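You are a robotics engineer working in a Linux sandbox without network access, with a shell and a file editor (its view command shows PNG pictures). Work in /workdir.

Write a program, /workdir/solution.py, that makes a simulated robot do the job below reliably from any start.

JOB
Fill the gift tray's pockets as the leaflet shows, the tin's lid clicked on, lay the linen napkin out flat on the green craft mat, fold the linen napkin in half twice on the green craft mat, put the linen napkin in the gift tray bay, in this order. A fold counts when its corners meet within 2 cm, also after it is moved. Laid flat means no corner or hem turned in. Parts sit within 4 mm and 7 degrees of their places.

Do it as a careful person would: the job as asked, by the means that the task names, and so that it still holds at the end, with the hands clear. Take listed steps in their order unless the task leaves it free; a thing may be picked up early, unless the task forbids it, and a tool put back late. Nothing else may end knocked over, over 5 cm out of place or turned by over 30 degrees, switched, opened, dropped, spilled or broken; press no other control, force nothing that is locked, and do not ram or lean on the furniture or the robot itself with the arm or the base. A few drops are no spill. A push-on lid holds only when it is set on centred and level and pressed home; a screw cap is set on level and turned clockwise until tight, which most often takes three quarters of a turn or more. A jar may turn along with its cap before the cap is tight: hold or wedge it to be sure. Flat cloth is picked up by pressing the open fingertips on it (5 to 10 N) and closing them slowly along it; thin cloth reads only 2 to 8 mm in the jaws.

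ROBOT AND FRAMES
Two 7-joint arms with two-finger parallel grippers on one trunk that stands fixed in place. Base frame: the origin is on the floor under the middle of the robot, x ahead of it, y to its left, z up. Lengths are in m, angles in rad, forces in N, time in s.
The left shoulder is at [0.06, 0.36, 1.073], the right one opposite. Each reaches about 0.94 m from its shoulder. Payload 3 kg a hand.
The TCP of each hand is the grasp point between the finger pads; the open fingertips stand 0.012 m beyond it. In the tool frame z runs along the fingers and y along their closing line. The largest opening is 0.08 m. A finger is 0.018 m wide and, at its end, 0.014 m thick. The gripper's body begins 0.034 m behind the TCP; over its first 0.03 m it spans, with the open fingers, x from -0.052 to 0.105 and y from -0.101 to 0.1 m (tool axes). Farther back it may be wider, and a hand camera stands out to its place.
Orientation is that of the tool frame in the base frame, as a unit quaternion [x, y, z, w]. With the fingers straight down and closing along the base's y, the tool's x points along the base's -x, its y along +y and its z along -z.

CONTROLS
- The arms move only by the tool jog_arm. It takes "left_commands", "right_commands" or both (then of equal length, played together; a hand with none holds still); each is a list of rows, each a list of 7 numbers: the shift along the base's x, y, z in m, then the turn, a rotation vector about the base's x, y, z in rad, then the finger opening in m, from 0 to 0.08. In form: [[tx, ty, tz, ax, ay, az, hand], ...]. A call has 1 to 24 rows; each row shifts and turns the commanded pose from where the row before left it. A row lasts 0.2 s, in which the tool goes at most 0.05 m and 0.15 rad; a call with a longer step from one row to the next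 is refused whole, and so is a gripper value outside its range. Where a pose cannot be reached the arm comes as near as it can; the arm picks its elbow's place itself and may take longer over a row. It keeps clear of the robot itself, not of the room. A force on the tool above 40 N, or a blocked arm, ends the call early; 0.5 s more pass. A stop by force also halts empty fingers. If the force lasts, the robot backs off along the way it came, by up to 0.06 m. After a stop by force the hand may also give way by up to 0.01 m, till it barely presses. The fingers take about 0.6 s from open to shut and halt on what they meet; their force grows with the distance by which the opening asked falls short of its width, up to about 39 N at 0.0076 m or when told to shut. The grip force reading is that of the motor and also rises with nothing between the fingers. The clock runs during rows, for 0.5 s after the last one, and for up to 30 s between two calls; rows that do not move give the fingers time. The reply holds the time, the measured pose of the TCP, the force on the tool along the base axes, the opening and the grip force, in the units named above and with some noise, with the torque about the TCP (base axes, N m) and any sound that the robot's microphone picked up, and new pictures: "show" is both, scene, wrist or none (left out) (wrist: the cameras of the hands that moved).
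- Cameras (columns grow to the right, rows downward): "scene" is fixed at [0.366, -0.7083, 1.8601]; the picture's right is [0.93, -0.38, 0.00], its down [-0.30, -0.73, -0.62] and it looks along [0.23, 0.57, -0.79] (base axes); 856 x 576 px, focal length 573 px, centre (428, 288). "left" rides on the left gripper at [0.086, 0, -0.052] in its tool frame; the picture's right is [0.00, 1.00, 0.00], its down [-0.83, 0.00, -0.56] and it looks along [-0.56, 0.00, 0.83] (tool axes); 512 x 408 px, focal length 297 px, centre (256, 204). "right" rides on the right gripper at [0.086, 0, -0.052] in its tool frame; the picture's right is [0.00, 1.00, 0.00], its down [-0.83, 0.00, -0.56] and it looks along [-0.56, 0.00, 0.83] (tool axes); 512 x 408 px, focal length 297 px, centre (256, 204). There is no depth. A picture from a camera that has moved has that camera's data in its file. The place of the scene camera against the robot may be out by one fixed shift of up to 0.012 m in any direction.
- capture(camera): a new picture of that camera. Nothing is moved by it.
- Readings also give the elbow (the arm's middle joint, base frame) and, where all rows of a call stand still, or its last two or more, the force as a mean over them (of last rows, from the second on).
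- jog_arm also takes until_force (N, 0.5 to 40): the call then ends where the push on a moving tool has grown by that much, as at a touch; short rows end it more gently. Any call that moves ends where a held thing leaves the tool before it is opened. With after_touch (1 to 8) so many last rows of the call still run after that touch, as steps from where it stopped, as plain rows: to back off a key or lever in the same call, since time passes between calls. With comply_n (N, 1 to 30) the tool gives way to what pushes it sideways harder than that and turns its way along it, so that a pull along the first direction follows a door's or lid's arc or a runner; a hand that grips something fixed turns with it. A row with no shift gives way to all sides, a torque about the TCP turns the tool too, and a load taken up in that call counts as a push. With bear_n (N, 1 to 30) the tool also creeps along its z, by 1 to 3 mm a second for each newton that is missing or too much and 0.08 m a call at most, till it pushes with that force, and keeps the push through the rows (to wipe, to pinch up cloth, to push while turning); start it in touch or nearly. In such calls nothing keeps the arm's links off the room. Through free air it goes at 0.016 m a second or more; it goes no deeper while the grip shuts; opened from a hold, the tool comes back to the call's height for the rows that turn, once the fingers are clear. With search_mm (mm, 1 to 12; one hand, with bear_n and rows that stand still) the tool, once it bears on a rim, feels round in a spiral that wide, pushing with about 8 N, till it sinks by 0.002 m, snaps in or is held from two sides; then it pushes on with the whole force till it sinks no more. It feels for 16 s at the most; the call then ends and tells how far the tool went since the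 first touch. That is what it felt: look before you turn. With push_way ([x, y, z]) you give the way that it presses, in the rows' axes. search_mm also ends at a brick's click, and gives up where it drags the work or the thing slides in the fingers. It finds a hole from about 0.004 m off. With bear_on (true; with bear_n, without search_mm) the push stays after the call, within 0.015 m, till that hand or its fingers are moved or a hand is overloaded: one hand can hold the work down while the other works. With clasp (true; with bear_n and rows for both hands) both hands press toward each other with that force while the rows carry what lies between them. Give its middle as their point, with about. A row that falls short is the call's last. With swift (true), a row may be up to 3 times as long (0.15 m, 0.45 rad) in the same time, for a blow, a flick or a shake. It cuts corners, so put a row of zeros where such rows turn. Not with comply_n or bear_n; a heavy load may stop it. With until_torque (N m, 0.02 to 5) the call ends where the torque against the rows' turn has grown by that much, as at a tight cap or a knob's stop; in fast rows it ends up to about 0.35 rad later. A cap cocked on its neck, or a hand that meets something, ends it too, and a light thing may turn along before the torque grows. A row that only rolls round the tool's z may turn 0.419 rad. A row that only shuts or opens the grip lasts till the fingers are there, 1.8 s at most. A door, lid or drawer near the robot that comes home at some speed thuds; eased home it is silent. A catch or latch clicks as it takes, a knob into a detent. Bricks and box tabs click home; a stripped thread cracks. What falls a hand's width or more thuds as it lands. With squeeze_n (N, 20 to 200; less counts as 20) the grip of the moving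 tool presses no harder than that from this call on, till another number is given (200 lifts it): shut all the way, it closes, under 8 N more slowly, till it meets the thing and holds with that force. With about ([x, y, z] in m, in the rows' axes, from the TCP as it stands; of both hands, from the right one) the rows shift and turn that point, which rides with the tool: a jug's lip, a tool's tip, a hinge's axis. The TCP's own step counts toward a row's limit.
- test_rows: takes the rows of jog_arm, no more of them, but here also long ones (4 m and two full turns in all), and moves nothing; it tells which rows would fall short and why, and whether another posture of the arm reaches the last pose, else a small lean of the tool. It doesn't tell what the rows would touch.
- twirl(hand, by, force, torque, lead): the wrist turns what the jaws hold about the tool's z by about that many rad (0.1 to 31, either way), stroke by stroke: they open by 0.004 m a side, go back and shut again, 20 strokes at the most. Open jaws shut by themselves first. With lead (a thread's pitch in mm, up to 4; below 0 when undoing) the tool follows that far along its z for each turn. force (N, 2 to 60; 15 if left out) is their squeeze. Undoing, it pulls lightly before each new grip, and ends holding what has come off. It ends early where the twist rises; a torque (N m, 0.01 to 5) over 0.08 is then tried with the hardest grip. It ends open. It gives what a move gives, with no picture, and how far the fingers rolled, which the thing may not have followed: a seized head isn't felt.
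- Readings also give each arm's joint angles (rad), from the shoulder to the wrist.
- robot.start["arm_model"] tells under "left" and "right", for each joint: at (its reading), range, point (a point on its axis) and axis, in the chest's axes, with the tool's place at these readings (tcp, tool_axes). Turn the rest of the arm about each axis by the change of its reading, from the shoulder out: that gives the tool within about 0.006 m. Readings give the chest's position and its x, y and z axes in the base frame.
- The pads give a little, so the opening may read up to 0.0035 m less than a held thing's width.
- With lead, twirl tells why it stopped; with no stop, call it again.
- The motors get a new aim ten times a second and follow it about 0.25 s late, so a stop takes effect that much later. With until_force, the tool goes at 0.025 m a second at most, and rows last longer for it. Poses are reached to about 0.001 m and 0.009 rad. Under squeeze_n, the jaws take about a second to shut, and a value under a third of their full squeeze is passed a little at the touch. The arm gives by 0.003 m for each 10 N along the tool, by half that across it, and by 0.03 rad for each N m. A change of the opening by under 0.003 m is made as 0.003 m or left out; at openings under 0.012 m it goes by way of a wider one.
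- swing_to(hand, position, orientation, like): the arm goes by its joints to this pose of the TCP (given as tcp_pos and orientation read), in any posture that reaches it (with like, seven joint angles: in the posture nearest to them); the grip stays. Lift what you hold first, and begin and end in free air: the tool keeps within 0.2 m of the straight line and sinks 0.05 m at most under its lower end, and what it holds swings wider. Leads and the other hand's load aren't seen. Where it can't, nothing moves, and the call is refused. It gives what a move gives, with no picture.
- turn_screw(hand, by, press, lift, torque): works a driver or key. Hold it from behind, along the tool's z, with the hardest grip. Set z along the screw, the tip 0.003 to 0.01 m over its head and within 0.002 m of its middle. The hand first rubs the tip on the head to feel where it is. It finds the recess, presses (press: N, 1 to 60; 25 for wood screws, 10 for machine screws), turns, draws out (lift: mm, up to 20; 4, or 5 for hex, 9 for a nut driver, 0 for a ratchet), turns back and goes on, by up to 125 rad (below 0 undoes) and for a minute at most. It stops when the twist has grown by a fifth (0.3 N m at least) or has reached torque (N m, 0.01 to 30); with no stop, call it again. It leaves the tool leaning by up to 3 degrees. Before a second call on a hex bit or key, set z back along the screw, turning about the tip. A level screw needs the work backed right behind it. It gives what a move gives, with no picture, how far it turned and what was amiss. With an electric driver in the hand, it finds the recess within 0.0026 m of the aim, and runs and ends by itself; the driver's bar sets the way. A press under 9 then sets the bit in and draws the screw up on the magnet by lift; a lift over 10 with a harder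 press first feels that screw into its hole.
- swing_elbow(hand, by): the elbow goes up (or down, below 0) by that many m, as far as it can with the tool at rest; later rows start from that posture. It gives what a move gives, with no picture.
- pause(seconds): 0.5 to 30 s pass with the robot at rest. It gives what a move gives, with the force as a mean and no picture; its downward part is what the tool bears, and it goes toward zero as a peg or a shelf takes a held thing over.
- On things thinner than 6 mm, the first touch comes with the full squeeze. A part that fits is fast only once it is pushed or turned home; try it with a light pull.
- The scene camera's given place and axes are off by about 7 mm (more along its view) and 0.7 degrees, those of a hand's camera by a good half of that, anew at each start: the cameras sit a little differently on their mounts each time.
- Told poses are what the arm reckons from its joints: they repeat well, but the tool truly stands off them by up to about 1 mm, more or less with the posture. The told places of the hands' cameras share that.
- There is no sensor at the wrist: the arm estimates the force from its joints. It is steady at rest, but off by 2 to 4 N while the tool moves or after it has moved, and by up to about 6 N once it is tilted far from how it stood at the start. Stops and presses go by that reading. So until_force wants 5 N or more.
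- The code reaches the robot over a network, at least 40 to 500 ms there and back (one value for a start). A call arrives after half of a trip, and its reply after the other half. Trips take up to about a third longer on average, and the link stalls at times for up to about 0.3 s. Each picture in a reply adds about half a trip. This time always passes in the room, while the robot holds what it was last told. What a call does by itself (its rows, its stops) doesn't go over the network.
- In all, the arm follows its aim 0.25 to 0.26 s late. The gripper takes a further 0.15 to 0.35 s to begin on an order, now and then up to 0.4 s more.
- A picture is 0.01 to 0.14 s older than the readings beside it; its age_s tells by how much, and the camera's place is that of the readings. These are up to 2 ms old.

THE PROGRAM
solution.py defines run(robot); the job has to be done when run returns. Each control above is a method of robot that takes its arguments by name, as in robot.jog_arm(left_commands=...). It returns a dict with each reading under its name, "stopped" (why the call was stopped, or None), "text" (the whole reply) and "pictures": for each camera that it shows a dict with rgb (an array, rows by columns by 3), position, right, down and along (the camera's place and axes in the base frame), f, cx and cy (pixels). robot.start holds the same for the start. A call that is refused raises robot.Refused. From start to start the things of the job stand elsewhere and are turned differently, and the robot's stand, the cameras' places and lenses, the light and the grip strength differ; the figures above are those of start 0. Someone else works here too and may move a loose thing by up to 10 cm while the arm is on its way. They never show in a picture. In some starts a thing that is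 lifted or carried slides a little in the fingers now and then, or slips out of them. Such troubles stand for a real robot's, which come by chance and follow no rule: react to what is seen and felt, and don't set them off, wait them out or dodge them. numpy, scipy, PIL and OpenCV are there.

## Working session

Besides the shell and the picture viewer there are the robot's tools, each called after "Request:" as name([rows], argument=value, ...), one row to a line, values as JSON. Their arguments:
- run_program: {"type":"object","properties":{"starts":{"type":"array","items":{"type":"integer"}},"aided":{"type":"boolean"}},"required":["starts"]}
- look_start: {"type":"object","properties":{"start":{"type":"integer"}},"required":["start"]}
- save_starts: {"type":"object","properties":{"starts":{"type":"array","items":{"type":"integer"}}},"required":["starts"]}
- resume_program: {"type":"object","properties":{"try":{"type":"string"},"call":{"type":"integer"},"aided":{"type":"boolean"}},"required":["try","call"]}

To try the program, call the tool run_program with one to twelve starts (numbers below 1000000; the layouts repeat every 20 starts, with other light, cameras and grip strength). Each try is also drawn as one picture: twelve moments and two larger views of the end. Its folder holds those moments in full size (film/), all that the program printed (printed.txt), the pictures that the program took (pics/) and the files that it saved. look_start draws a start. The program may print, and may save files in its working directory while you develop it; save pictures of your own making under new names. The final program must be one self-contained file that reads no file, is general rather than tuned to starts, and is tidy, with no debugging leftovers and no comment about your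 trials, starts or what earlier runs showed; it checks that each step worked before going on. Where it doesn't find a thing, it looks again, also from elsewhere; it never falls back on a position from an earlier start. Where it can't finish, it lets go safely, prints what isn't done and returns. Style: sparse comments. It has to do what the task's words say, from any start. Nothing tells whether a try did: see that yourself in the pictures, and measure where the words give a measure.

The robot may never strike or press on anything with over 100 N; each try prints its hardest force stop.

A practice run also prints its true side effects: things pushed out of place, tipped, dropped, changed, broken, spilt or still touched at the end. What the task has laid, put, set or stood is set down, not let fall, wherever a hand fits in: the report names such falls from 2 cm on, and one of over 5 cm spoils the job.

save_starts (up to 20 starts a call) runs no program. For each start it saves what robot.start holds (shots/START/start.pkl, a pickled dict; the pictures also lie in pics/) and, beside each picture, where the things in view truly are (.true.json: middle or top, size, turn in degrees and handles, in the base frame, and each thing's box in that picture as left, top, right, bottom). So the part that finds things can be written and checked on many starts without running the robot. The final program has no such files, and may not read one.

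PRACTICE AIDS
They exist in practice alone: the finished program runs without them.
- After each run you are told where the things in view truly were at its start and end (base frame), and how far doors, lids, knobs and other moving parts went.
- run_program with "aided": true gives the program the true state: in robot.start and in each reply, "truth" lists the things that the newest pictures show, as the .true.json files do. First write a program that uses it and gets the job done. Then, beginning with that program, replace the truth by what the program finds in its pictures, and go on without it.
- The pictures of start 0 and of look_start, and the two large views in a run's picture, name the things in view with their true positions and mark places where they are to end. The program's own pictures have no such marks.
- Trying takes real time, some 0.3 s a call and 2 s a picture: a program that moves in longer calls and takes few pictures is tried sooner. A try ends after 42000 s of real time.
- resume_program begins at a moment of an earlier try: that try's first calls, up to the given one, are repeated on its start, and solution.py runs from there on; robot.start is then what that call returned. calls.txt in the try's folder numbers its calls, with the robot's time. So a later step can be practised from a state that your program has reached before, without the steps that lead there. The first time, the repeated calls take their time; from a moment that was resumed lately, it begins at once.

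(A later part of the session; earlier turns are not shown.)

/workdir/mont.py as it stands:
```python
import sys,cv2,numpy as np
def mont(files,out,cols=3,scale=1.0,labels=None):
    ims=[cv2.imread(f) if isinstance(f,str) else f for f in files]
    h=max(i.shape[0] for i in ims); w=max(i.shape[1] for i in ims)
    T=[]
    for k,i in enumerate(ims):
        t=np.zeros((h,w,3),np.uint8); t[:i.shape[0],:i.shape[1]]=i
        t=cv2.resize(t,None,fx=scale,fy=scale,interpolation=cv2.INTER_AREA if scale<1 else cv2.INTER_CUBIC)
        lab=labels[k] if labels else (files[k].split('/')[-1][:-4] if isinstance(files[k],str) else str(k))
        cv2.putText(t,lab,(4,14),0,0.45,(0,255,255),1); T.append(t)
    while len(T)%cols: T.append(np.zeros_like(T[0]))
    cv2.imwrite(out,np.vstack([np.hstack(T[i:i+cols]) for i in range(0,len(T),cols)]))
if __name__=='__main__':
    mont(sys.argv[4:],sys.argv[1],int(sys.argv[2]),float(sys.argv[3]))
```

Request:
run_program(starts=[5,12,7,6,1,2,19,9,14,4,11,0], aided=true)

```text
start 5: the program ran to its end; ended at 341 s after 162 calls; force stops 0; side effects: none; picture: runs/012_start5/film.png
truly, at the start (base frame, m): votive cup middle [0.483, -0.305, 0.757], turned 3.0 degrees; candle tin middle [0.415, -0.437, 0.76], turned 149.0 degrees; sealed scent vial middle [0.609, -0.315, 0.771], turned -116.0 degrees; matchbox middle [0.604, -0.382, 0.758], turned -148.0 degrees; votive candle middle [0.589, -0.201, 0.765], turned 43.0 degrees; tin lid middle [0.332, -0.335, 0.746], turned -162.0 degrees; linen napkin middle [0.626, -0.015, 0.762], its own corners [[0.581, -0.112, 0.745], [0.69, -0.056, 0.741], [0.689, -0.035, 0.75], [0.529, 0.05, 0.756]], 22% lying open; green craft mat top [0.535, 0.4, 0.742], turned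 -90.0 degrees; gift tray bay top [0.415, -0.043, 0.745], turned -90.0 degrees; wooden gift tray middle [0.415, -0.08, 0.754], turned -90.0 degrees; gift set leaflet middle [0.776, -0.26, 0.883], turned -90.0 degrees
truly, at the end (base frame, m): votive cup middle [0.483, -0.305, 0.757], turned 3.0 degrees; candle tin middle [0.415, -0.437, 0.76], turned 149.0 degrees; sealed scent vial middle [0.609, -0.315, 0.771], turned -116.0 degrees; matchbox middle [0.604, -0.382, 0.758], turned -148.0 degrees; votive candle middle [0.589, -0.201, 0.765], turned 43.0 degrees; tin lid middle [0.332, -0.335, 0.746], turned -162.0 degrees; linen napkin middle [0.636, 0.306, 0.745], its own corners [[0.682, 0.118, 0.743], [0.638, 0.435, 0.742], [0.528, 0.496, 0.744], [0.507, 0.184, 0.743]], 67% lying open; green craft mat top [0.535, 0.4, 0.742], turned -90.0 degrees; gift tray bay top [0.415, -0.043, 0.745], turned -90.0 degrees; blue flower glass middle [0.515, -0.575, 0.77], turned -90.0 degrees; wooden gift tray middle [0.415, -0.08, 0.754], turned -90.0 degrees; blue flower glass middle [0.605, -0.575, 0.77], turned -90.0 degrees; rumpled yellow t-shirt middle [0.681, 0.837, 0.772], its own corners (two of the hem, then the upper outer ends) [[0.62, 0.835, 0.742], [0.669, 0.827, 0.742], [0.713, 0.737, 0.741], [0.633, 0.912, 0.743]], the middle of its top edge [0.778, 0.825, 0.742], 21% lying open; blue flower glass middle [0.575, -0.655, 0.77], turned -90.0 degrees; gift set leaflet middle [0.776, -0.26, 0.883], turned -90.0 degrees; blue flower glass middle [0.665, -0.655, 0.77], turned -90.0 degrees
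0.22 G0.37 G0.4 G0.87 R0.74 R0.65 RR the napkin could not be laid flat

start 12: the program ran to its end; ended at 194 s after 102 calls; force stops 0; side effects: gift napkin on the floor; picture: runs/012_start12/film.png
truly, at the start (base frame, m): votive cup middle [0.615, -0.387, 0.757], turned 175.0 degrees; candle tin middle [0.465, -0.332, 0.76], turned -68.0 degrees; sealed scent vial middle [0.626, -0.306, 0.771], turned 48.0 degrees; matchbox middle [0.388, -0.43, 0.758], turned 153.0 degrees; votive candle middle [0.582, -0.183, 0.765], turned 57.0 degrees; tin lid middle [0.34, -0.334, 0.746], turned 102.0 degrees; linen napkin middle [0.626, -0.015, 0.762], its own corners [[0.581, -0.112, 0.745], [0.69, -0.056, 0.741], [0.689, -0.035, 0.75], [0.529, 0.05, 0.756]], 22% lying open; green craft mat top [0.535, 0.4, 0.742], turned -90.0 degrees; gift tray bay top [0.415, -0.043, 0.745], turned -90.0 degrees; gift set leaflet middle [0.776, -0.26, 0.883], turned -90.0 degrees; wooden gift tray middle [0.415, -0.08, 0.754], turned -90.0 degrees; blue flower glass middle [0.605, -0.575, 0.77], turned -90.0 degrees; blue flower glass middle [0.515, -0.575, 0.77], turned -90.0 degrees
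truly, at the end (base frame, m): votive cup middle [0.615, -0.387, 0.757], turned 175.0 degrees; candle tin middle [0.465, -0.332, 0.76], turned -68.0 degrees; sealed scent vial middle [0.626, -0.306, 0.771], turned 48.0 degrees; matchbox middle [0.388, -0.43, 0.758], turned 153.0 degrees; votive candle middle [0.582, -0.183, 0.765], turned 57.0 degrees; tin lid middle [0.34, -0.334, 0.746], turned 102.0 degrees; linen napkin middle [0.199, 0.18, 0.027], its own corners [[0.228, 0.112, 0.002], [0.046, 0.157, 0.049], [0.177, 0.1, 0.069], [0.313, 0.115, 0.001]], 24% lying open; green craft mat top [0.535, 0.4, 0.742], turned -90.0 degrees; gift tray bay top [0.415, -0.043, 0.745], turned -90.0 degrees; blue flower glass middle [0.515, -0.575, 0.77], turned -90.0 degrees; wooden gift tray middle [0.415, -0.08, 0.754], turned -90.0 degrees; blue flower glass middle [0.605, -0.575, 0.77], turned -90.0 degrees; blue flower glass middle [0.485, -0.66, 0.77], turned -90.0 degrees; blue flower glass middle [0.575, -0.655, 0.77], turned -90.0 degrees; gift set leaflet middle [0.776, -0.26, 0.883], turned -90.0 degrees; blue flower glass middle [0.665, -0.655, 0.77], turned -90.0 degrees
0.22 Gaa!A 0.26 Gaa!A 0.34 G!S4 o the napkin was not found

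start 7: the program ran to its end; ended at 302 s after 127 calls; force stops 4, the hardest at 40 N; side effects: none; picture: runs/012_start7/film.png
truly, at the start (base frame, m): votive cup middle [0.58, -0.196, 0.757], turned -76.0 degrees; candle tin middle [0.498, -0.309, 0.76], turned -106.0 degrees; sealed scent vial middle [0.362, -0.294, 0.771], turned -53.0 degrees; matchbox middle [0.283, -0.301, 0.758], turned -31.0 degrees; votive candle middle [0.628, -0.358, 0.765], turned 90.0 degrees; tin lid middle [0.347, -0.407, 0.746], turned 134.0 degrees; linen napkin middle [0.626, -0.014, 0.762], its own corners [[0.582, -0.112, 0.745], [0.69, -0.056, 0.741], [0.689, -0.035, 0.75], [0.529, 0.051, 0.756]], 22% lying open; green craft mat top [0.535, 0.4, 0.742], turned -90.0 degrees; gift tray bay top [0.415, -0.043, 0.745], turned -90.0 degrees; gift set leaflet middle [0.776, -0.26, 0.883], turned -90.0 degrees; wooden gift tray middle [0.415, -0.08, 0.754], turned -90.0 degrees; blue flower glass middle [0.605, -0.575, 0.77], turned -90.0 degrees; blue flower glass middle [0.515, -0.575, 0.77], turned -90.0 degrees
truly, at the end (base frame, m): votive cup middle [0.58, -0.196, 0.757], turned -76.0 degrees; candle tin middle [0.498, -0.309, 0.76], turned -106.0 degrees; sealed scent vial middle [0.362, -0.294, 0.771], turned -53.0 degrees; matchbox middle [0.283, -0.301, 0.758], turned -31.0 degrees; votive candle middle [0.628, -0.358, 0.765], turned 90.0 degrees; tin lid middle [0.347, -0.407, 0.746], turned 134.0 degrees; linen napkin middle [0.703, 0.414, 0.756], its own corners [[0.747, 0.277, 0.748], [0.613, 0.469, 0.746], [0.7, 0.465, 0.77], [0.726, 0.373, 0.744]], 20% lying open; green craft mat top [0.535, 0.4, 0.742], turned -90.0 degrees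; gift tray bay top [0.415, -0.043, 0.745], turned -90.0 degrees; blue flower glass middle [0.515, -0.575, 0.77], turned -90.0 degrees; wooden gift tray middle [0.415, -0.08, 0.754], turned -90.0 degrees; blue flower glass middle [0.605, -0.575, 0.77], turned -90.0 degrees; blue flower glass middle [0.485, -0.66, 0.77], turned -90.0 degrees; blue flower glass middle [0.575, -0.655, 0.77], turned -90.0 degrees; gift set leaflet middle [0.776, -0.26, 0.883], turned -90.0 degrees; blue flower glass middle [0.665, -0.655, 0.77], turned -90.0 degrees
0.22 Gd0.53 G0.92 L!L 0.2 G!P 0.2 G!P 0.2 G!P P the napkin could not be laid flat

start 6: the program ran to its end; ended at 265 s after 140 calls; force stops 1, the hardest at 52 N; side effects: none; picture: runs/012_start6/film.png
truly, at the start (base frame, m): votive cup middle [0.606, -0.3, 0.757], turned 101.0 degrees; candle tin middle [0.448, -0.435, 0.76], turned -23.0 degrees; sealed scent vial middle [0.37, -0.523, 0.771], turned -58.0 degrees; matchbox middle [0.588, -0.438, 0.758], turned 23.0 degrees; votive candle middle [0.346, -0.327, 0.765], turned 159.0 degrees; tin lid middle [0.326, -0.438, 0.746], turned -118.0 degrees; linen napkin middle [0.626, -0.064, 0.762], its own corners [[0.582, -0.162, 0.745], [0.69, -0.106, 0.741], [0.689, -0.085, 0.75], [0.529, 0.001, 0.756]], 22% lying open; green craft mat top [0.535, 0.35, 0.742], turned -90.0 degrees; gift tray bay top [0.415, -0.093, 0.745], turned -90.0 degrees; wooden gift tray middle [0.415, -0.13, 0.754], turned -90.0 degrees; gift set leaflet middle [0.776, -0.31, 0.883], turned -90.0 degrees; blue flower glass middle [0.515, -0.625, 0.77], turned -90.0 degrees; blue flower glass middle [0.605, -0.625, 0.77], turned -90.0 degrees
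truly, at the end (base frame, m): votive cup middle [0.606, -0.3, 0.757], turned 101.0 degrees; candle tin middle [0.448, -0.435, 0.76], turned -23.0 degrees; sealed scent vial middle [0.37, -0.523, 0.771], turned -58.0 degrees; matchbox middle [0.588, -0.438, 0.758], turned 23.0 degrees; votive candle middle [0.346, -0.327, 0.765], turned 159.0 degrees; tin lid middle [0.326, -0.438, 0.746], turned -118.0 degrees; linen napkin middle [0.61, 0.268, 0.753], its own corners [[0.609, 0.106, 0.743], [0.678, 0.379, 0.752], [0.515, 0.347, 0.743], [0.717, 0.205, 0.753]], 33% lying open; green craft mat top [0.535, 0.35, 0.742], turned -90.0 degrees; gift tray bay top [0.415, -0.093, 0.745], turned -90.0 degrees; blue flower glass middle [0.515, -0.625, 0.77], turned -90.0 degrees; wooden gift tray middle [0.415, -0.13, 0.754], turned -90.0 degrees; blue flower glass middle [0.605, -0.625, 0.77], turned -90.0 degrees; blue flower glass middle [0.485, -0.71, 0.77], turned -90.0 degrees; blue flower glass middle [0.575, -0.705, 0.77], turned -90.0 degrees; gift set leaflet middle [0.776, -0.31, 0.883], turned -90.0 degrees; folded yellow t-shirt middle [0.411, 0.765, 0.771], turned -89.0 degrees
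0.22 G!S3 0.17 Gaa!A 0.29 G0.38 L!L 0.38 L!L 0.33 L!L L the napkin could not be laid flat

start 1: the program ran to its end; ended at 355 s after 159 calls; force stops 3, the hardest at 50 N; side effects: none; picture: runs/012_start1/film.png
truly, at the start (base frame, m): votive cup middle [0.532, -0.449, 0.757], turned 90.0 degrees; candle tin middle [0.453, -0.51, 0.76], turned 160.0 degrees; sealed scent vial middle [0.615, -0.415, 0.771], turned -29.0 degrees; matchbox middle [0.431, -0.372, 0.758], turned -137.0 degrees; votive candle middle [0.598, -0.321, 0.765], turned -151.0 degrees; tin lid middle [0.345, -0.414, 0.746], turned -131.0 degrees; linen napkin middle [0.626, -0.115, 0.762], its own corners [[0.581, -0.212, 0.745], [0.69, -0.156, 0.741], [0.689, -0.135, 0.75], [0.529, -0.05, 0.756]], 22% lying open; green craft mat top [0.535, 0.3, 0.742], turned -90.0 degrees; gift tray bay top [0.415, -0.143, 0.745], turned -90.0 degrees; wooden gift tray middle [0.415, -0.18, 0.754], turned -90.0 degrees; gift set leaflet middle [0.777, -0.363, 0.883], turned -90.0 degrees
truly, at the end (base frame, m): votive cup middle [0.532, -0.449, 0.757], turned 90.0 degrees; candle tin middle [0.453, -0.51, 0.76], turned 160.0 degrees; sealed scent vial middle [0.615, -0.415, 0.771], turned -29.0 degrees; matchbox middle [0.431, -0.372, 0.758], turned -137.0 degrees; votive candle middle [0.598, -0.321, 0.765], turned -151.0 degrees; tin lid middle [0.345, -0.414, 0.746], turned -131.0 degrees; linen napkin middle [0.725, 0.347, 0.757], its own corners [[0.679, 0.366, 0.746], [0.732, 0.276, 0.743], [0.63, 0.384, 0.748], [0.686, 0.403, 0.763]], 24% lying open; green craft mat top [0.535, 0.3, 0.742], turned -90.0 degrees; gift tray bay top [0.415, -0.143,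 0.745], turned -90.0 degrees; blue flower glass middle [0.515, -0.675, 0.77], turned -90.0 degrees; rumpled yellow t-shirt middle [0.681, 0.737, 0.772], its own corners (two of the hem, then the upper outer ends) [[0.62, 0.735, 0.742], [0.669, 0.727, 0.742], [0.713, 0.637, 0.741], [0.633, 0.812, 0.743]], the middle of its top edge [0.778, 0.725, 0.742], 21% lying open; wooden gift tray middle [0.415, -0.18, 0.754], turned -90.0 degrees; blue flower glass middle [0.605, -0.675, 0.77], turned -90.0 degrees; blue flower glass middle [0.485, -0.76, 0.77], turned -90.0 degrees; blue flower glass middle [0.575, -0.755, 0.77], turned -90.0 degrees; gift set leaflet middle [0.777, -0.363, 0.883], turned -90.0 degrees
0.22 G!S3 0.18 G!P 0.19 G!S3 0.14 Gaa!A 0.16 G0.61 G!S3 S3 the napkin could not be laid flat

start 2: the program ran to its end; ended at 178 s after 95 calls; force stops 6, the hardest at 59 N; side effects: none; picture: runs/012_start2/film.png
truly, at the start (base frame, m): votive cup middle [0.596, -0.469, 0.757], turned -145.0 degrees; candle tin middle [0.437, -0.406, 0.76], turned 97.0 degrees; sealed scent vial middle [0.311, -0.513, 0.771], turned 58.0 degrees; matchbox middle [0.507, -0.496, 0.758], turned 152.0 degrees; votive candle middle [0.589, -0.272, 0.765], turned -72.0 degrees; tin lid middle [0.293, -0.398, 0.746], turned 37.0 degrees; linen napkin middle [0.626, -0.114, 0.762], its own corners [[0.582, -0.212, 0.745], [0.69, -0.156, 0.741], [0.689, -0.135, 0.75], [0.529, -0.049, 0.756]], 22% lying open; green craft mat top [0.535, 0.3, 0.742], turned -90.0 degrees; gift tray bay top [0.415, -0.143, 0.745], turned -90.0 degrees; wooden gift tray middle [0.415, -0.18, 0.754], turned -90.0 degrees; gift set leaflet middle [0.776, -0.36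, 0.883], turned -90.0 degrees; blue flower glass middle [0.515, -0.675, 0.77], turned -90.0 degrees
truly, at the end (base frame, m): votive cup middle [0.596, -0.469, 0.757], turned -145.0 degrees; candle tin middle [0.437, -0.406, 0.76], turned 97.0 degrees; sealed scent vial middle [0.311, -0.513, 0.771], turned 58.0 degrees; matchbox middle [0.507, -0.496, 0.758], turned 152.0 degrees; votive candle middle [0.589, -0.272, 0.765], turned -72.0 degrees; tin lid middle [0.293, -0.398, 0.746], turned 37.0 degrees; linen napkin middle [0.7, 0.279, 0.763], its own corners [[0.774, 0.202, 0.744], [0.697, 0.368, 0.746], [0.654, 0.306, 0.767], [0.643, 0.32, 0.751]], 18% lying open; green craft mat top [0.535, 0.3, 0.742], turned -90.0 degrees; gift tray bay top [0.415, -0.143, 0.745], turned -90.0 degrees; blue flower glass middle [0.515, -0.675, 0.77], turned -90.0 degrees; wooden gift tray middle [0.415, -0.18, 0.754], turned -90.0 degrees; blue flower glass middle [0.605, -0.675, 0.77], turned -90.0 degrees; blue flower glass middle [0.485, -0.76, 0.77], turned -90.0 degrees; blue flower glass middle [0.575, -0.755, 0.77], turned -90.0 degrees; gift set leaflet middle [0.777, -0.36, 0.883], turned -90.0 degrees; blue flower glass middle [0.665, -0.755, 0.77], turned -90.0 degrees
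0.22 G!P 0.22 G!S3 0.14 G!P 0.14 G!S3 0.18 G!P 0.18 G!P P the napkin could not be laid flat

start 19: the program ran to its end; ended at 409 s after 189 calls; force stops 3, the hardest at 40 N; side effects: none; picture: runs/012_start19/film.png
truly, at the start (base frame, m): votive cup middle [0.593, -0.288, 0.757], turned 92.0 degrees; candle tin middle [0.637, -0.479, 0.76], turned -117.0 degrees; sealed scent vial middle [0.417, -0.446, 0.771], turned -58.0 degrees; matchbox middle [0.33, -0.437, 0.758], turned 160.0 degrees; votive candle middle [0.518, -0.414, 0.765], turned -129.0 degrees; tin lid middle [0.314, -0.523, 0.746], turned -100.0 degrees; linen napkin middle [0.626, -0.114, 0.762], its own corners [[0.582, -0.212, 0.745], [0.69, -0.156, 0.741], [0.689, -0.135, 0.75], [0.529, -0.049, 0.756]], 22% lying open; green craft mat top [0.535, 0.3, 0.742], turned -90.0 degrees; gift tray bay top [0.415, -0.143, 0.745], turned -90.0 degrees; gift set leaflet middle [0.776, -0.36, 0.883], turned -90.0 degrees; wooden gift tray middle [0.415, -0.18, 0.754], turned -90.0 degrees
truly, at the end (base frame, m): votive cup middle [0.593, -0.288, 0.757], turned 92.0 degrees; candle tin middle [0.637, -0.479, 0.76], turned -117.0 degrees; sealed scent vial middle [0.417, -0.446, 0.771], turned -58.0 degrees; matchbox middle [0.33, -0.437, 0.758], turned 160.0 degrees; votive candle middle [0.518, -0.414, 0.765], turned -129.0 degrees; tin lid middle [0.314, -0.523, 0.746], turned -100.0 degrees; linen napkin middle [0.435, 0.185, 0.75], its own corners [[0.399, 0.041, 0.755], [0.539, 0.138, 0.744], [0.495, 0.285, 0.756], [0.533, 0.213, 0.747]], 43% lying open; green craft mat top [0.535, 0.3, 0.742], turned -90.0 degrees; gift tray bay top [0.415, -0.143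, 0.745], turned -90.0 degrees; blue flower glass middle [0.515, -0.675, 0.77], turned -90.0 degrees; wooden gift tray middle [0.415, -0.18, 0.754], turned -90.0 degrees; blue flower glass middle [0.605, -0.675, 0.77], turned -90.0 degrees; blue flower glass middle [0.575, -0.755, 0.77], turned -90.0 degrees; folded yellow t-shirt middle [0.41, 0.707, 0.75], turned -91.0 degrees; gift set leaflet middle [0.776, -0.36, 0.883], turned -90.0 degrees; folded yellow t-shirt middle [0.411, 0.715, 0.771], turned -89.0 degrees
0.22 Ga0.53 R0.5 G0.51 G!S3 0.16 Gadd!D 0.42 G!P P the napkin could not be laid flat

start 9: the program ran to its end; ended at 197 s after 101 calls; force stops 0; side effects: none; picture: runs/012_start9/film.png
truly, at the start (base frame, m): votive cup middle [0.63, -0.471, 0.757], turned 68.0 degrees; candle tin middle [0.646, -0.353, 0.76], turned 168.0 degrees; sealed scent vial middle [0.698, -0.198, 0.771], turned -1.0 degrees; matchbox middle [0.352, -0.392, 0.758], turned 131.0 degrees; votive candle middle [0.627, -0.232, 0.765], turned -11.0 degrees; tin lid middle [0.474, -0.409, 0.746], turned 142.0 degrees; linen napkin middle [0.676, -0.064, 0.762], its own corners [[0.632, -0.162, 0.745], [0.74, -0.106, 0.741], [0.739, -0.085, 0.75], [0.579, 0.001, 0.756]], 22% lying open; green craft mat top [0.585, 0.35, 0.742], turned -90.0 degrees; gift tray bay top [0.465, -0.093, 0.745], turned -90.0 degrees; wooden gift tray middle [0.465, -0.13, 0.754], turned -90.0 degrees; gift set leaflet middle [0.826, -0.31, 0.883], turned -90.0 degrees
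truly, at the end (base frame, m): votive cup middle [0.63, -0.471, 0.757], turned 68.0 degrees; candle tin middle [0.646, -0.353, 0.76], turned 168.0 degrees; sealed scent vial middle [0.698, -0.198, 0.771], turned -1.0 degrees; matchbox middle [0.352, -0.392, 0.758], turned 131.0 degrees; votive candle middle [0.627, -0.232, 0.765], turned -11.0 degrees; tin lid middle [0.474, -0.409, 0.746], turned 142.0 degrees; linen napkin middle [0.456, -0.09, 0.759], its own corners [[0.385, -0.078, 0.746], [0.361, -0.121, 0.746], [0.357, -0.061, 0.77], [0.421, -0.022, 0.746]], 24% lying open; gift tray bay top [0.465, -0.093, 0.745], turned -90.0 degrees; wooden gift tray middle [0.465, -0.13, 0.754], turned -90.0 degrees; blue flower glass middle [0.565, -0.625, 0.77], turned -90.0 degrees; blue flower glass middle [0.655, -0.625, 0.77], turned -90.0 degrees; gift set leaflet middle [0.826, -0.31, 0.883], turned -90.0 degrees; blue flower glass middle [0.625, -0.705, 0.77], turned -90.0 degrees
0.22 G0.95 F1 [28, 45, 325, 326, 327, 329] F2 one [5, 17, 20, 100, 104, 120] T crease [40, 49, 64, 66, 78, 115]

start 14: the program ran to its end; ended at 283 s after 145 calls; force stops 0; side effects: gift napkin on the floor; picture: runs/012_start14/film.png
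truly, at the start (base frame, m): votive cup middle [0.675, -0.334, 0.757], turned 25.0 degrees; candle tin middle [0.345, -0.412, 0.76], turned 135.0 degrees; sealed scent vial middle [0.638, -0.412, 0.771], turned 144.0 degrees; matchbox middle [0.48, -0.37, 0.758], turned -15.0 degrees; votive candle middle [0.617, -0.218, 0.765], turned 87.0 degrees; tin lid middle [0.561, -0.339, 0.746], turned 86.0 degrees; linen napkin middle [0.676, -0.015, 0.762], its own corners [[0.631, -0.112, 0.745], [0.74, -0.056, 0.741], [0.739, -0.035, 0.75], [0.579, 0.05, 0.756]], 22% lying open; green craft mat top [0.585, 0.4, 0.742], turned -90.0 degrees; gift tray bay top [0.465, -0.043, 0.745], turned -90.0 degrees; gift set leaflet middle [0.826, -0.26, 0.883], turned -90.0 degrees; wooden gift tray middle [0.465, -0.08, 0.754], turned -90.0 degrees; blue flower glass middle [0.565, -0.575, 0.77], turned -90.0 degrees; blue flower glass middle [0.655, -0.575, 0.77], turned -90.0 degrees; blue flower glass middle [0.625, -0.655, 0.77], turned -90.0 degrees; blue flower glass middle [0.535, -0.66, 0.77], turned -90.0 degrees
truly, at the end (base frame, m): votive cup middle [0.675, -0.334, 0.757], turned 25.0 degrees; candle tin middle [0.345, -0.412, 0.76], turned 135.0 degrees; sealed scent vial middle [0.638, -0.412, 0.771], turned 144.0 degrees; matchbox middle [0.48, -0.37, 0.758], turned -15.0 degrees; votive candle middle [0.617, -0.218, 0.765], turned 87.0 degrees; tin lid middle [0.561, -0.339, 0.746], turned 86.0 degrees; linen napkin middle [0.29, 0.163, 0.018], its own corners [[0.238, 0.123, 0.028], [0.322, 0.057, 0.001], [0.306, 0.162, 0.001], [0.376, 0.207, 0.032]], 19% lying open; green craft mat top [0.585, 0.4, 0.742], turned -90.0 degrees; gift tray bay top [0.465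, -0.043, 0.745], turned -90.0 degrees; blue flower glass middle [0.565, -0.575, 0.77], turned -90.0 degrees; wooden gift tray middle [0.465, -0.08, 0.754], turned -90.0 degrees; blue flower glass middle [0.535, -0.66, 0.77], turned -90.0 degrees; blue flower glass middle [0.655, -0.575, 0.77], turned -90.0 degrees; blue flower glass middle [0.625, -0.655, 0.77], turned -90.0 degrees
0.22 G0.87 L0.93 L0.93 L0.85 G0.76 R!R R the napkin could not be laid flat

start 4: the program ran to its end; ended at 326 s after 172 calls; force stops 0; side effects: none; picture: runs/012_start4/film.png
truly, at the start (base frame, m): votive cup middle [0.721, -0.265, 0.757], turned 170.0 degrees; candle tin middle [0.444, -0.401, 0.76], turned 67.0 degrees; sealed scent vial middle [0.439, -0.499, 0.771], turned -89.0 degrees; matchbox middle [0.662, -0.492, 0.758], turned 98.0 degrees; votive candle middle [0.526, -0.434, 0.765], turned 120.0 degrees; tin lid middle [0.507, -0.518, 0.746], turned -20.0 degrees; linen napkin middle [0.726, -0.115, 0.762], its own corners [[0.681, -0.212, 0.745], [0.79, -0.156, 0.741], [0.789, -0.135, 0.75], [0.629, -0.05, 0.756]], 22% lying open; green craft mat top [0.635, 0.3, 0.742], turned -90.0 degrees; gift tray bay top [0.515, -0.143, 0.745], turned -90.0 degrees; wooden gift tray middle [0.515, -0.18, 0.754], turned -90.0 degrees
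truly, at the end (base frame, m): votive cup middle [0.721, -0.265, 0.757], turned 170.0 degrees; candle tin middle [0.444, -0.401, 0.76], turned 67.0 degrees; sealed scent vial middle [0.439, -0.499, 0.771], turned -89.0 degrees; matchbox middle [0.662, -0.492, 0.758], turned 98.0 degrees; votive candle middle [0.526, -0.434, 0.765], turned 120.0 degrees; tin lid middle [0.507, -0.518, 0.746], turned -20.0 degrees; linen napkin middle [0.574, 0.154, 0.746], its own corners [[0.713, 0.087, 0.75], [0.442, -0.017, 0.741], [0.398, 0.299, 0.743], [0.71, 0.309, 0.743]], 82% lying open; green craft mat top [0.635, 0.3, 0.742], turned -90.0 degrees; gift tray bay top [0.515, -0.143, 0.745], turned -90.0 degrees; blue flower glass middle [0.615, -0.675, 0.77], turned -90.0 degrees; wooden gift tray middle [0.515, -0.18, 0.754], turned -90.0 degrees; blue flower glass middle [0.585, -0.76, 0.77], turned -90.0 degrees; rumpled yellow t-shirt middle [0.781, 0.737, 0.772], its own corners (two of the hem, then the upper outer ends) [[0.72, 0.735, 0.742], [0.769, 0.727, 0.742], [0.813, 0.637, 0.741], [0.733, 0.812, 0.743]], the middle of its top edge [0.878, 0.725, 0.742], 21% lying open; blue flower glass middle [0.705, -0.675, 0.77], turned -90.0 degrees; folded yellow t-shirt middle [0.511, 0.715, 0.771], turned -89.0 degrees; folded yellow t-shirt middle [0.51, 0.707, 0.75], turned -91.0 degrees
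0.22 G0.33 G0.91 L0.91 L!L 0.88 R0.89 GS4 the napkin could not be laid flat

start 11: the program ran to its end; ended at 320 s after 148 calls; force stops 0; side effects: none; picture: runs/012_start11/film.png
truly, at the start (base frame, m): votive cup middle [0.45, -0.353, 0.757], turned -11.0 degrees; candle tin middle [0.664, -0.33, 0.76], turned -89.0 degrees; sealed scent vial middle [0.585, -0.439, 0.771], turned -143.0 degrees; matchbox middle [0.475, -0.431, 0.758], turned 53.0 degrees; votive candle middle [0.704, -0.15, 0.765], turned -119.0 degrees; tin lid middle [0.574, -0.312, 0.746], turned -103.0 degrees; linen napkin middle [0.726, -0.014, 0.762], its own corners [[0.682, -0.112, 0.745], [0.79, -0.056, 0.741], [0.789, -0.035, 0.75], [0.629, 0.051, 0.756]], 22% lying open; green craft mat top [0.635, 0.4, 0.742], turned -90.0 degrees; gift tray bay top [0.515, -0.043, 0.745], turned -90.0 degrees; wooden gift tray middle [0.515, -0.08, 0.754], turned -90.0 degrees; gift set leaflet middle [0.876, -0.26, 0.883], turned -90.0 degrees; blue flower glass middle [0.615, -0.575, 0.77], turned -90.0 degrees
truly, at the end (base frame, m): votive cup middle [0.45, -0.353, 0.757], turned -11.0 degrees; candle tin middle [0.664, -0.33, 0.76], turned -89.0 degrees; sealed scent vial middle [0.585, -0.439, 0.771], turned -143.0 degrees; matchbox middle [0.475, -0.431, 0.758], turned 53.0 degrees; votive candle middle [0.704, -0.15, 0.765], turned -119.0 degrees; tin lid middle [0.574, -0.312, 0.746], turned -103.0 degrees; linen napkin middle [0.575, 0.284, 0.746], its own corners [[0.707, 0.393, 0.743], [0.694, 0.144, 0.755], [0.424, 0.115, 0.743], [0.463, 0.413, 0.743]], 76% lying open; green craft mat top [0.635, 0.4, 0.742], turned -90.0 degrees; gift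 tray bay top [0.515, -0.043, 0.745], turned -90.0 degrees; blue flower glass middle [0.615, -0.575, 0.77], turned -90.0 degrees; wooden gift tray middle [0.515, -0.08, 0.754], turned -90.0 degrees; blue flower glass middle [0.585, -0.66, 0.77], turned -90.0 degrees; blue flower glass middle [0.705, -0.575, 0.77], turned -90.0 degrees; folded yellow t-shirt middle [0.511, 0.815, 0.771], turned -89.0 degrees; folded yellow t-shirt middle [0.51, 0.807, 0.75], turned -91.0 degrees
0.22 G0.86 L0.9 L0.79 L0.73 Gaa!A 0.32 GS4 the napkin could not be laid flat

start 0: the program ran to its end; ended at 317 s after 161 calls; force stops 0; side effects: none; picture: runs/012_start0/film.png
truly, at the start (base frame, m): votive cup middle [0.508, -0.338, 0.757], turned 92.0 degrees; candle tin middle [0.596, -0.443, 0.76], turned -38.0 degrees; sealed scent vial middle [0.672, -0.404, 0.771], turned 170.0 degrees; matchbox middle [0.62, -0.319, 0.758], turned -134.0 degrees; votive candle middle [0.746, -0.225, 0.765], turned -175.0 degrees; tin lid middle [0.479, -0.434, 0.746], turned 150.0 degrees; linen napkin middle [0.776, -0.015, 0.762], its own corners [[0.731, -0.112, 0.745], [0.84, -0.056, 0.741], [0.839, -0.035, 0.75], [0.679, 0.05, 0.756]], 22% lying open; green craft mat top [0.685, 0.4, 0.742], turned -90.0 degrees; gift tray bay top [0.565, -0.043, 0.745], turned -90.0 degrees; blue flower glass middle [0.635, -0.66, 0.77], turned -90.0 degrees; centring bar middle [0.65, -0.81, 0.747], turned -90.0 degrees; centring bar middle [0.65, -0.87, 0.747], turned -90.0 degrees; blue flower glass middle [0.665, -0.575, 0.77], turned -90.0 degrees; blue flower glass middle [0.725, -0.655, 0.77], turned -90.0 degrees; centring bar middle [0.65, -0.93, 0.747], turned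 -90.0 degrees; centring bar middle [0.65, -0.99, 0.747], turned -90.0 degrees
truly, at the end (base frame, m): votive cup middle [0.508, -0.338, 0.757], turned 92.0 degrees; candle tin middle [0.596, -0.443, 0.76], turned -38.0 degrees; sealed scent vial middle [0.672, -0.404, 0.771], turned 170.0 degrees; matchbox middle [0.62, -0.319, 0.758], turned -134.0 degrees; votive candle middle [0.746, -0.225, 0.765], turned -175.0 degrees; tin lid middle [0.479, -0.434, 0.746], turned 150.0 degrees; linen napkin middle [0.614, 0.275, 0.744], its own corners [[0.446, 0.441, 0.743], [0.775, 0.426, 0.743], [0.755, 0.144, 0.772], [0.481, 0.113, 0.758]], 88% lying open; green craft mat top [0.685, 0.4, 0.742], turned -90.0 degrees; gift tray bay top [0.565, -0.043, 0.745], turned -90.0 degrees; wooden gift tray middle [0.565, -0.08, 0.754], turned -90.0 degrees; blue flower glass middle [0.665, -0.575, 0.77], turned -90.0 degrees; rumpled yellow t-shirt middle [0.831, 0.837, 0.772], its own corners (two of the hem, then the upper outer ends) [[0.77, 0.835, 0.742], [0.819, 0.827, 0.742], [0.863, 0.737, 0.741], [0.783, 0.912, 0.743]], the middle of its top edge [0.928, 0.825, 0.742], 21% lying open; folded yellow t-shirt middle [0.561, 0.815, 0.771], turned -89.0 degrees; folded yellow t-shirt middle [0.56, 0.807, 0.75], turned -91.0 degrees
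0.22 Gaa!A 0.25 Ga0.88 L0.89 L0.82 L0.72 GS4 the napkin could not be laid flat
```

```bash
cd /workdir; for k in 5 12 7 6 1 2 19 9 14 4 11 0; do echo "== $k $(head -1 runs/012_start$k/log.txt | grep -oE "'bite': [0-9.]+, 'twist': -?[0-9]+")"; awk '/^##/{t=$2} /TROUBLE/{print t": "$0} /flat\?/{print}' runs/012_start$k/log.txt | cut -c1-110; done; python3 tools.py '012_start9,012_start14,012_start4,012_start11,012_start0,012_start5' o,o1,o2,o3 7 0.45
```

```text
== 5 'bite': 0.06, 'twist': 0
flat? [0.1739 0.1434 0.188  0.1415] 0.05368498091149285 0.19778543775464366
flat? [0.253  0.1714 0.3141 0.1522] 0.04142221420439933 0.35775198107360207
flat? [0.3556 0.1099 0.2932 0.2269] 0.057186509575882456 0.3810400568973003
flat? [0.335  0.3194 0.3028 0.2952] 0.014927793359195949 0.856357982079767
flat? [0.3324 0.2492 0.3287 0.2508] 0.013810532440679766 0.7297063023825879
flat? [0.3288 0.2334 0.3249 0.2088] 0.017220797508178846 0.6445551924527045
R: TROUBLE the napkin could not be laid flat
== 12 'bite': 0.06, 'twist': -70
flat? [0.1741 0.135  0.1883 0.1414] 0.051303347763411625 0.19408713675368178
A: TROUBLE no corner came free
flat? [0.2301 0.1405 0.2714 0.1052] 0.0264530018649754 0.24650109403825401
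A: TROUBLE no corner came free
flat? [0.2162 0.1927 0.4027 0.1798] 0.056018385426258616 0.3347753826463393
S4: TROUBLE a move ended early: stopped in row 23 (left hand): the held thing left the tool; the commanded pos
o: TROUBLE the napkin was not found
== 7 'bite': 0.06, 'twist': -115
flat? [0.1758 0.1483 0.1903 0.1394] 0.057700247943953065 0.1986654837999811
flat? [0.1641 0.2399 0.3783 0.2491] 0.027470958536924224 0.517323914257385
flat? [0.3348 0.3361 0.3132 0.3024] 0.010757835247340312 0.9082837186677359
L: TROUBLE a move ended early: stopped in row 14 (left hand): the force on the tool passed its limit at 40 N (
flat? [0.2452 0.1345 0.1659 0.1003] 0.015413737183632741 0.19760835545390218
P: TROUBLE a move ended early: stopped in row 23 (left hand): the force on the tool passed its limit at 40 N (
flat? [0.2472 0.1346 0.165  0.1012] 0.015147883924498836 0.19781341995287077
P: TROUBLE a move ended early: stopped in row 23 (left hand): the force on the tool passed its limit at 40 N (
flat? [0.2527 0.142  0.1557 0.101 ] 0.015776955967600224 0.19814849675115795
P: TROUBLE a move ended early: stopped in row 24 (left hand): the force on the tool passed its limit at 40 N (
P: TROUBLE the napkin could not be laid flat
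== 6 'bite': 0.06, 'twist': 0
flat? [0.1824 0.1407 0.1937 0.1488] 0.05200453573274022 0.20872338570802604
S3: TROUBLE a move ended early: stopped in row 13 (left hand): the force on the tool passed its limit at 52 N 
flat? [0.1634 0.1375 0.1368 0.1218] 0.013307132989692988 0.17161460042413504
A: TROUBLE no corner came free
flat? [0.3084 0.2057 0.2416 0.1285] 0.07845975515132293 0.29873969423890234
flat? [0.1949 0.3056 0.3263 0.2177] 0.1087283707738518 0.3888956217340046
L: TROUBLE the right hand holds no cloth
flat? [0.2336 0.2884 0.301  0.2315] 0.12535942053961496 0.3820507402062552
L: TROUBLE a move ended early: stopped in row 8 (right hand): the held thing left the tool; the commanded pose
flat? [0.3076 0.1102 0.2855 0.1679] 0.02913940067581696 0.3413309288458385
L: TROUBLE the right hand holds no cloth
L: TROUBLE the napkin could not be laid flat
== 1 'bite': 0.06, 'twist': -70
flat? [0.1846 0.1409 0.1918 0.1453] 0.05718782482477566 0.20701084106493273
S3: TROUBLE a move ended early: stopped in row 15 (left hand): the force on the tool passed its limit at 42 N 
flat? [0.2113 0.1012 0.1202 0.1545] 0.017247717373073533 0.17301938153359364
P: TROUBLE the left hand holds no cloth
flat? [0.2035 0.0867 0.1676 0.145 ] 0.017092836273051106 0.1832095720752344
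S3: TROUBLE a move ended early: stopped in row 14 (left hand): the force on the tool passed its limit at 48 N 
flat? [0.1408 0.0988 0.1071 0.1857] 0.011773905833337466 0.1425097679639329
A: TROUBLE no corner came free
flat? [0.2143 0.0992 0.1572 0.1074] 0.010877683473648436 0.16428046293442994
flat? [0.2229 0.2618 0.2782 0.3268] 0.026763288526356607 0.6207791151033754
S3: TROUBLE a move ended early: stopped in row 12 (left hand): the force on the tool passed its limit at 50 N 
S3: TROUBLE the napkin could not be laid flat
== 2 'bite': 0.06, 'twist': -115
flat? [0.1829 0.1395 0.1826 0.145 ] 0.0619085934868853 0.2014453666679246
P: TROUBLE a move ended early: stopped in row 4 (left hand): the force on the tool passed its limit at 40 N (t
flat? [0.1788 0.1432 0.1893 0.1451] 0.03797045742979492 0.2069072568872635
S3: TROUBLE a move ended early: stopped in row 13 (left hand): the force on the tool passed its limit at 44 N 
flat? [0.162  0.1018 0.1559 0.1213] 0.034166092656684216 0.1440324248294131
P: TROUBLE the left hand holds no cloth
flat? [0.1584 0.0953 0.165  0.125 ] 0.028939416565150353 0.13919418837784253
S3: TROUBLE a move ended early: stopped in row 11 (left hand): the force on the tool passed its limit at 40 N 
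flat? [0.1799 0.1265 0.1466 0.1445] 0.04329162540382173 0.1763435007965179
P: TROUBLE a move ended early: stopped in row 7 (left hand): the force on the tool passed its limit at 59 N (t
flat? [0.1822 0.1266 0.1458 0.1467] 0.04346861849030904 0.17619022253582095
P: TROUBLE a move ended early: stopped in row 7 (left hand): the force on the tool passed its limit at 40 N (t
P: TROUBLE the napkin could not be laid flat
== 19 'bite': 0.05, 'twist': 0
flat? [0.1823 0.1521 0.1847 0.1372] 0.054219721394895455 0.20400736987248827
flat? [0.3227 0.3258 0.2523 0.2985] 0.13502351855030337 0.5187126977262959
S3: TROUBLE a move ended early: stopped in row 15 (left hand): the force on the tool passed its limit at 40 N 
flat? [0.1534 0.1314 0.14   0.1239] 0.03129706364942627 0.14817839339888353
D: TROUBLE no second corner came free
flat? [0.2818 0.266  0.2497 0.1591] 0.050116695877480806 0.4123820704310827
P: TROUBLE the left hand holds no cloth
P: TROUBLE the napkin could not be laid flat
== 9 'bite': 0.05, 'twist': -70
flat? [0.184  0.1395 0.1918 0.1491] 0.05101818667143384 0.20941914909992476
flat? [0.3353 0.3279 0.3228 0.3356] 0.0067871044474304846 0.9681171603844989
== 14 'bite': 0.05, 'twist': -115
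flat? [0.1782 0.1432 0.1958 0.1435] 0.051951503274089476 0.20554263748691173
flat? [0.3412 0.3255 0.2659 0.3342] 0.017245225101791946 0.8806632619279311
flat? [0.336  0.3068 0.331  0.3204] 0.004329862238043949 0.9298420252883701
flat? [0.337  0.3358 0.3315 0.2893] 0.007075142149031493 0.9278590325826409
flat? [0.3367 0.3068 0.336  0.2636] 0.004415729476023248 0.8516035135124664
flat? [0.2703 0.3189 0.3002 0.3132] 0.022736153373997776 0.7611178255931876
R: TROUBLE a move ended early: stopped in row 15 (left hand): the held thing left the tool; the commanded pose
R: TROUBLE the napkin could not be laid flat
== 4 'bite': 0.05, 'twist': 0
flat? [0.1953 0.1366 0.1809 0.1554] 0.06622373408845594 0.21348762388756065
flat? [0.1988 0.3414 0.2337 0.0874] 0.042351057886888636 0.32983788284848115
flat? [0.3369 0.3291 0.317  0.3044] 0.010587373309181004 0.919168326667362
flat? [0.3363 0.2859 0.3333 0.3302] 0.01446563694187 0.915103442278453
L: TROUBLE the right hand holds no cloth
flat? [0.3374 0.2896 0.3345 0.3074] 0.014114624504524172 0.8917533024050621
flat? [0.3367 0.3006 0.3329 0.3039] 0.006632207292112609 0.9030281493312661
S4: TROUBLE the napkin could not be laid flat
== 11 'bite': 0.05, 'twist': -70
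flat? [0.1862 0.1383 0.1887 0.149 ] 0.06061266094473135 0.20755634806068526
flat? [0.3351 0.3168 0.287  0.3056] 0.0359608267100383 0.8607723500108622
flat? [0.3327 0.3012 0.3325 0.2956] 0.01037592549461065 0.8843949593656607
flat? [0.3261 0.2693 0.3333 0.2631] 0.010617147165730437 0.7826325344364952
flat? [0.331  0.2325 0.3336 0.2587] 0.017535287714544552 0.7185147914084121
A: TROUBLE no corner came free
flat? [0.0348 0.2366 0.3773 0.2634] 0.037582161845538725 0.3317656711728835
S4: TROUBLE the napkin could not be laid flat
== 0 'bite': 0.05, 'twist': -115
flat? [0.1973 0.1442 0.1732 0.1517] 0.058955640437069044 0.2110739642494252
A: TROUBLE no corner came free
flat? [0.227  0.1487 0.2963 0.0768] 0.018245519706103 0.24473338160313635
flat? [0.3376 0.2873 0.2996 0.3381] 0.010380683281292892 0.8752565518162712
flat? [0.3339 0.2886 0.3294 0.3002] 0.008183452374694663 0.8738232974057761
flat? [0.3356 0.2567 0.3312 0.2886] 0.0058257380345035055 0.8094928373673571
flat? [0.3265 0.2308 0.3306 0.2565] 0.007888760802217076 0.7130037833948794
S4: TROUBLE the napkin could not be laid flat
```

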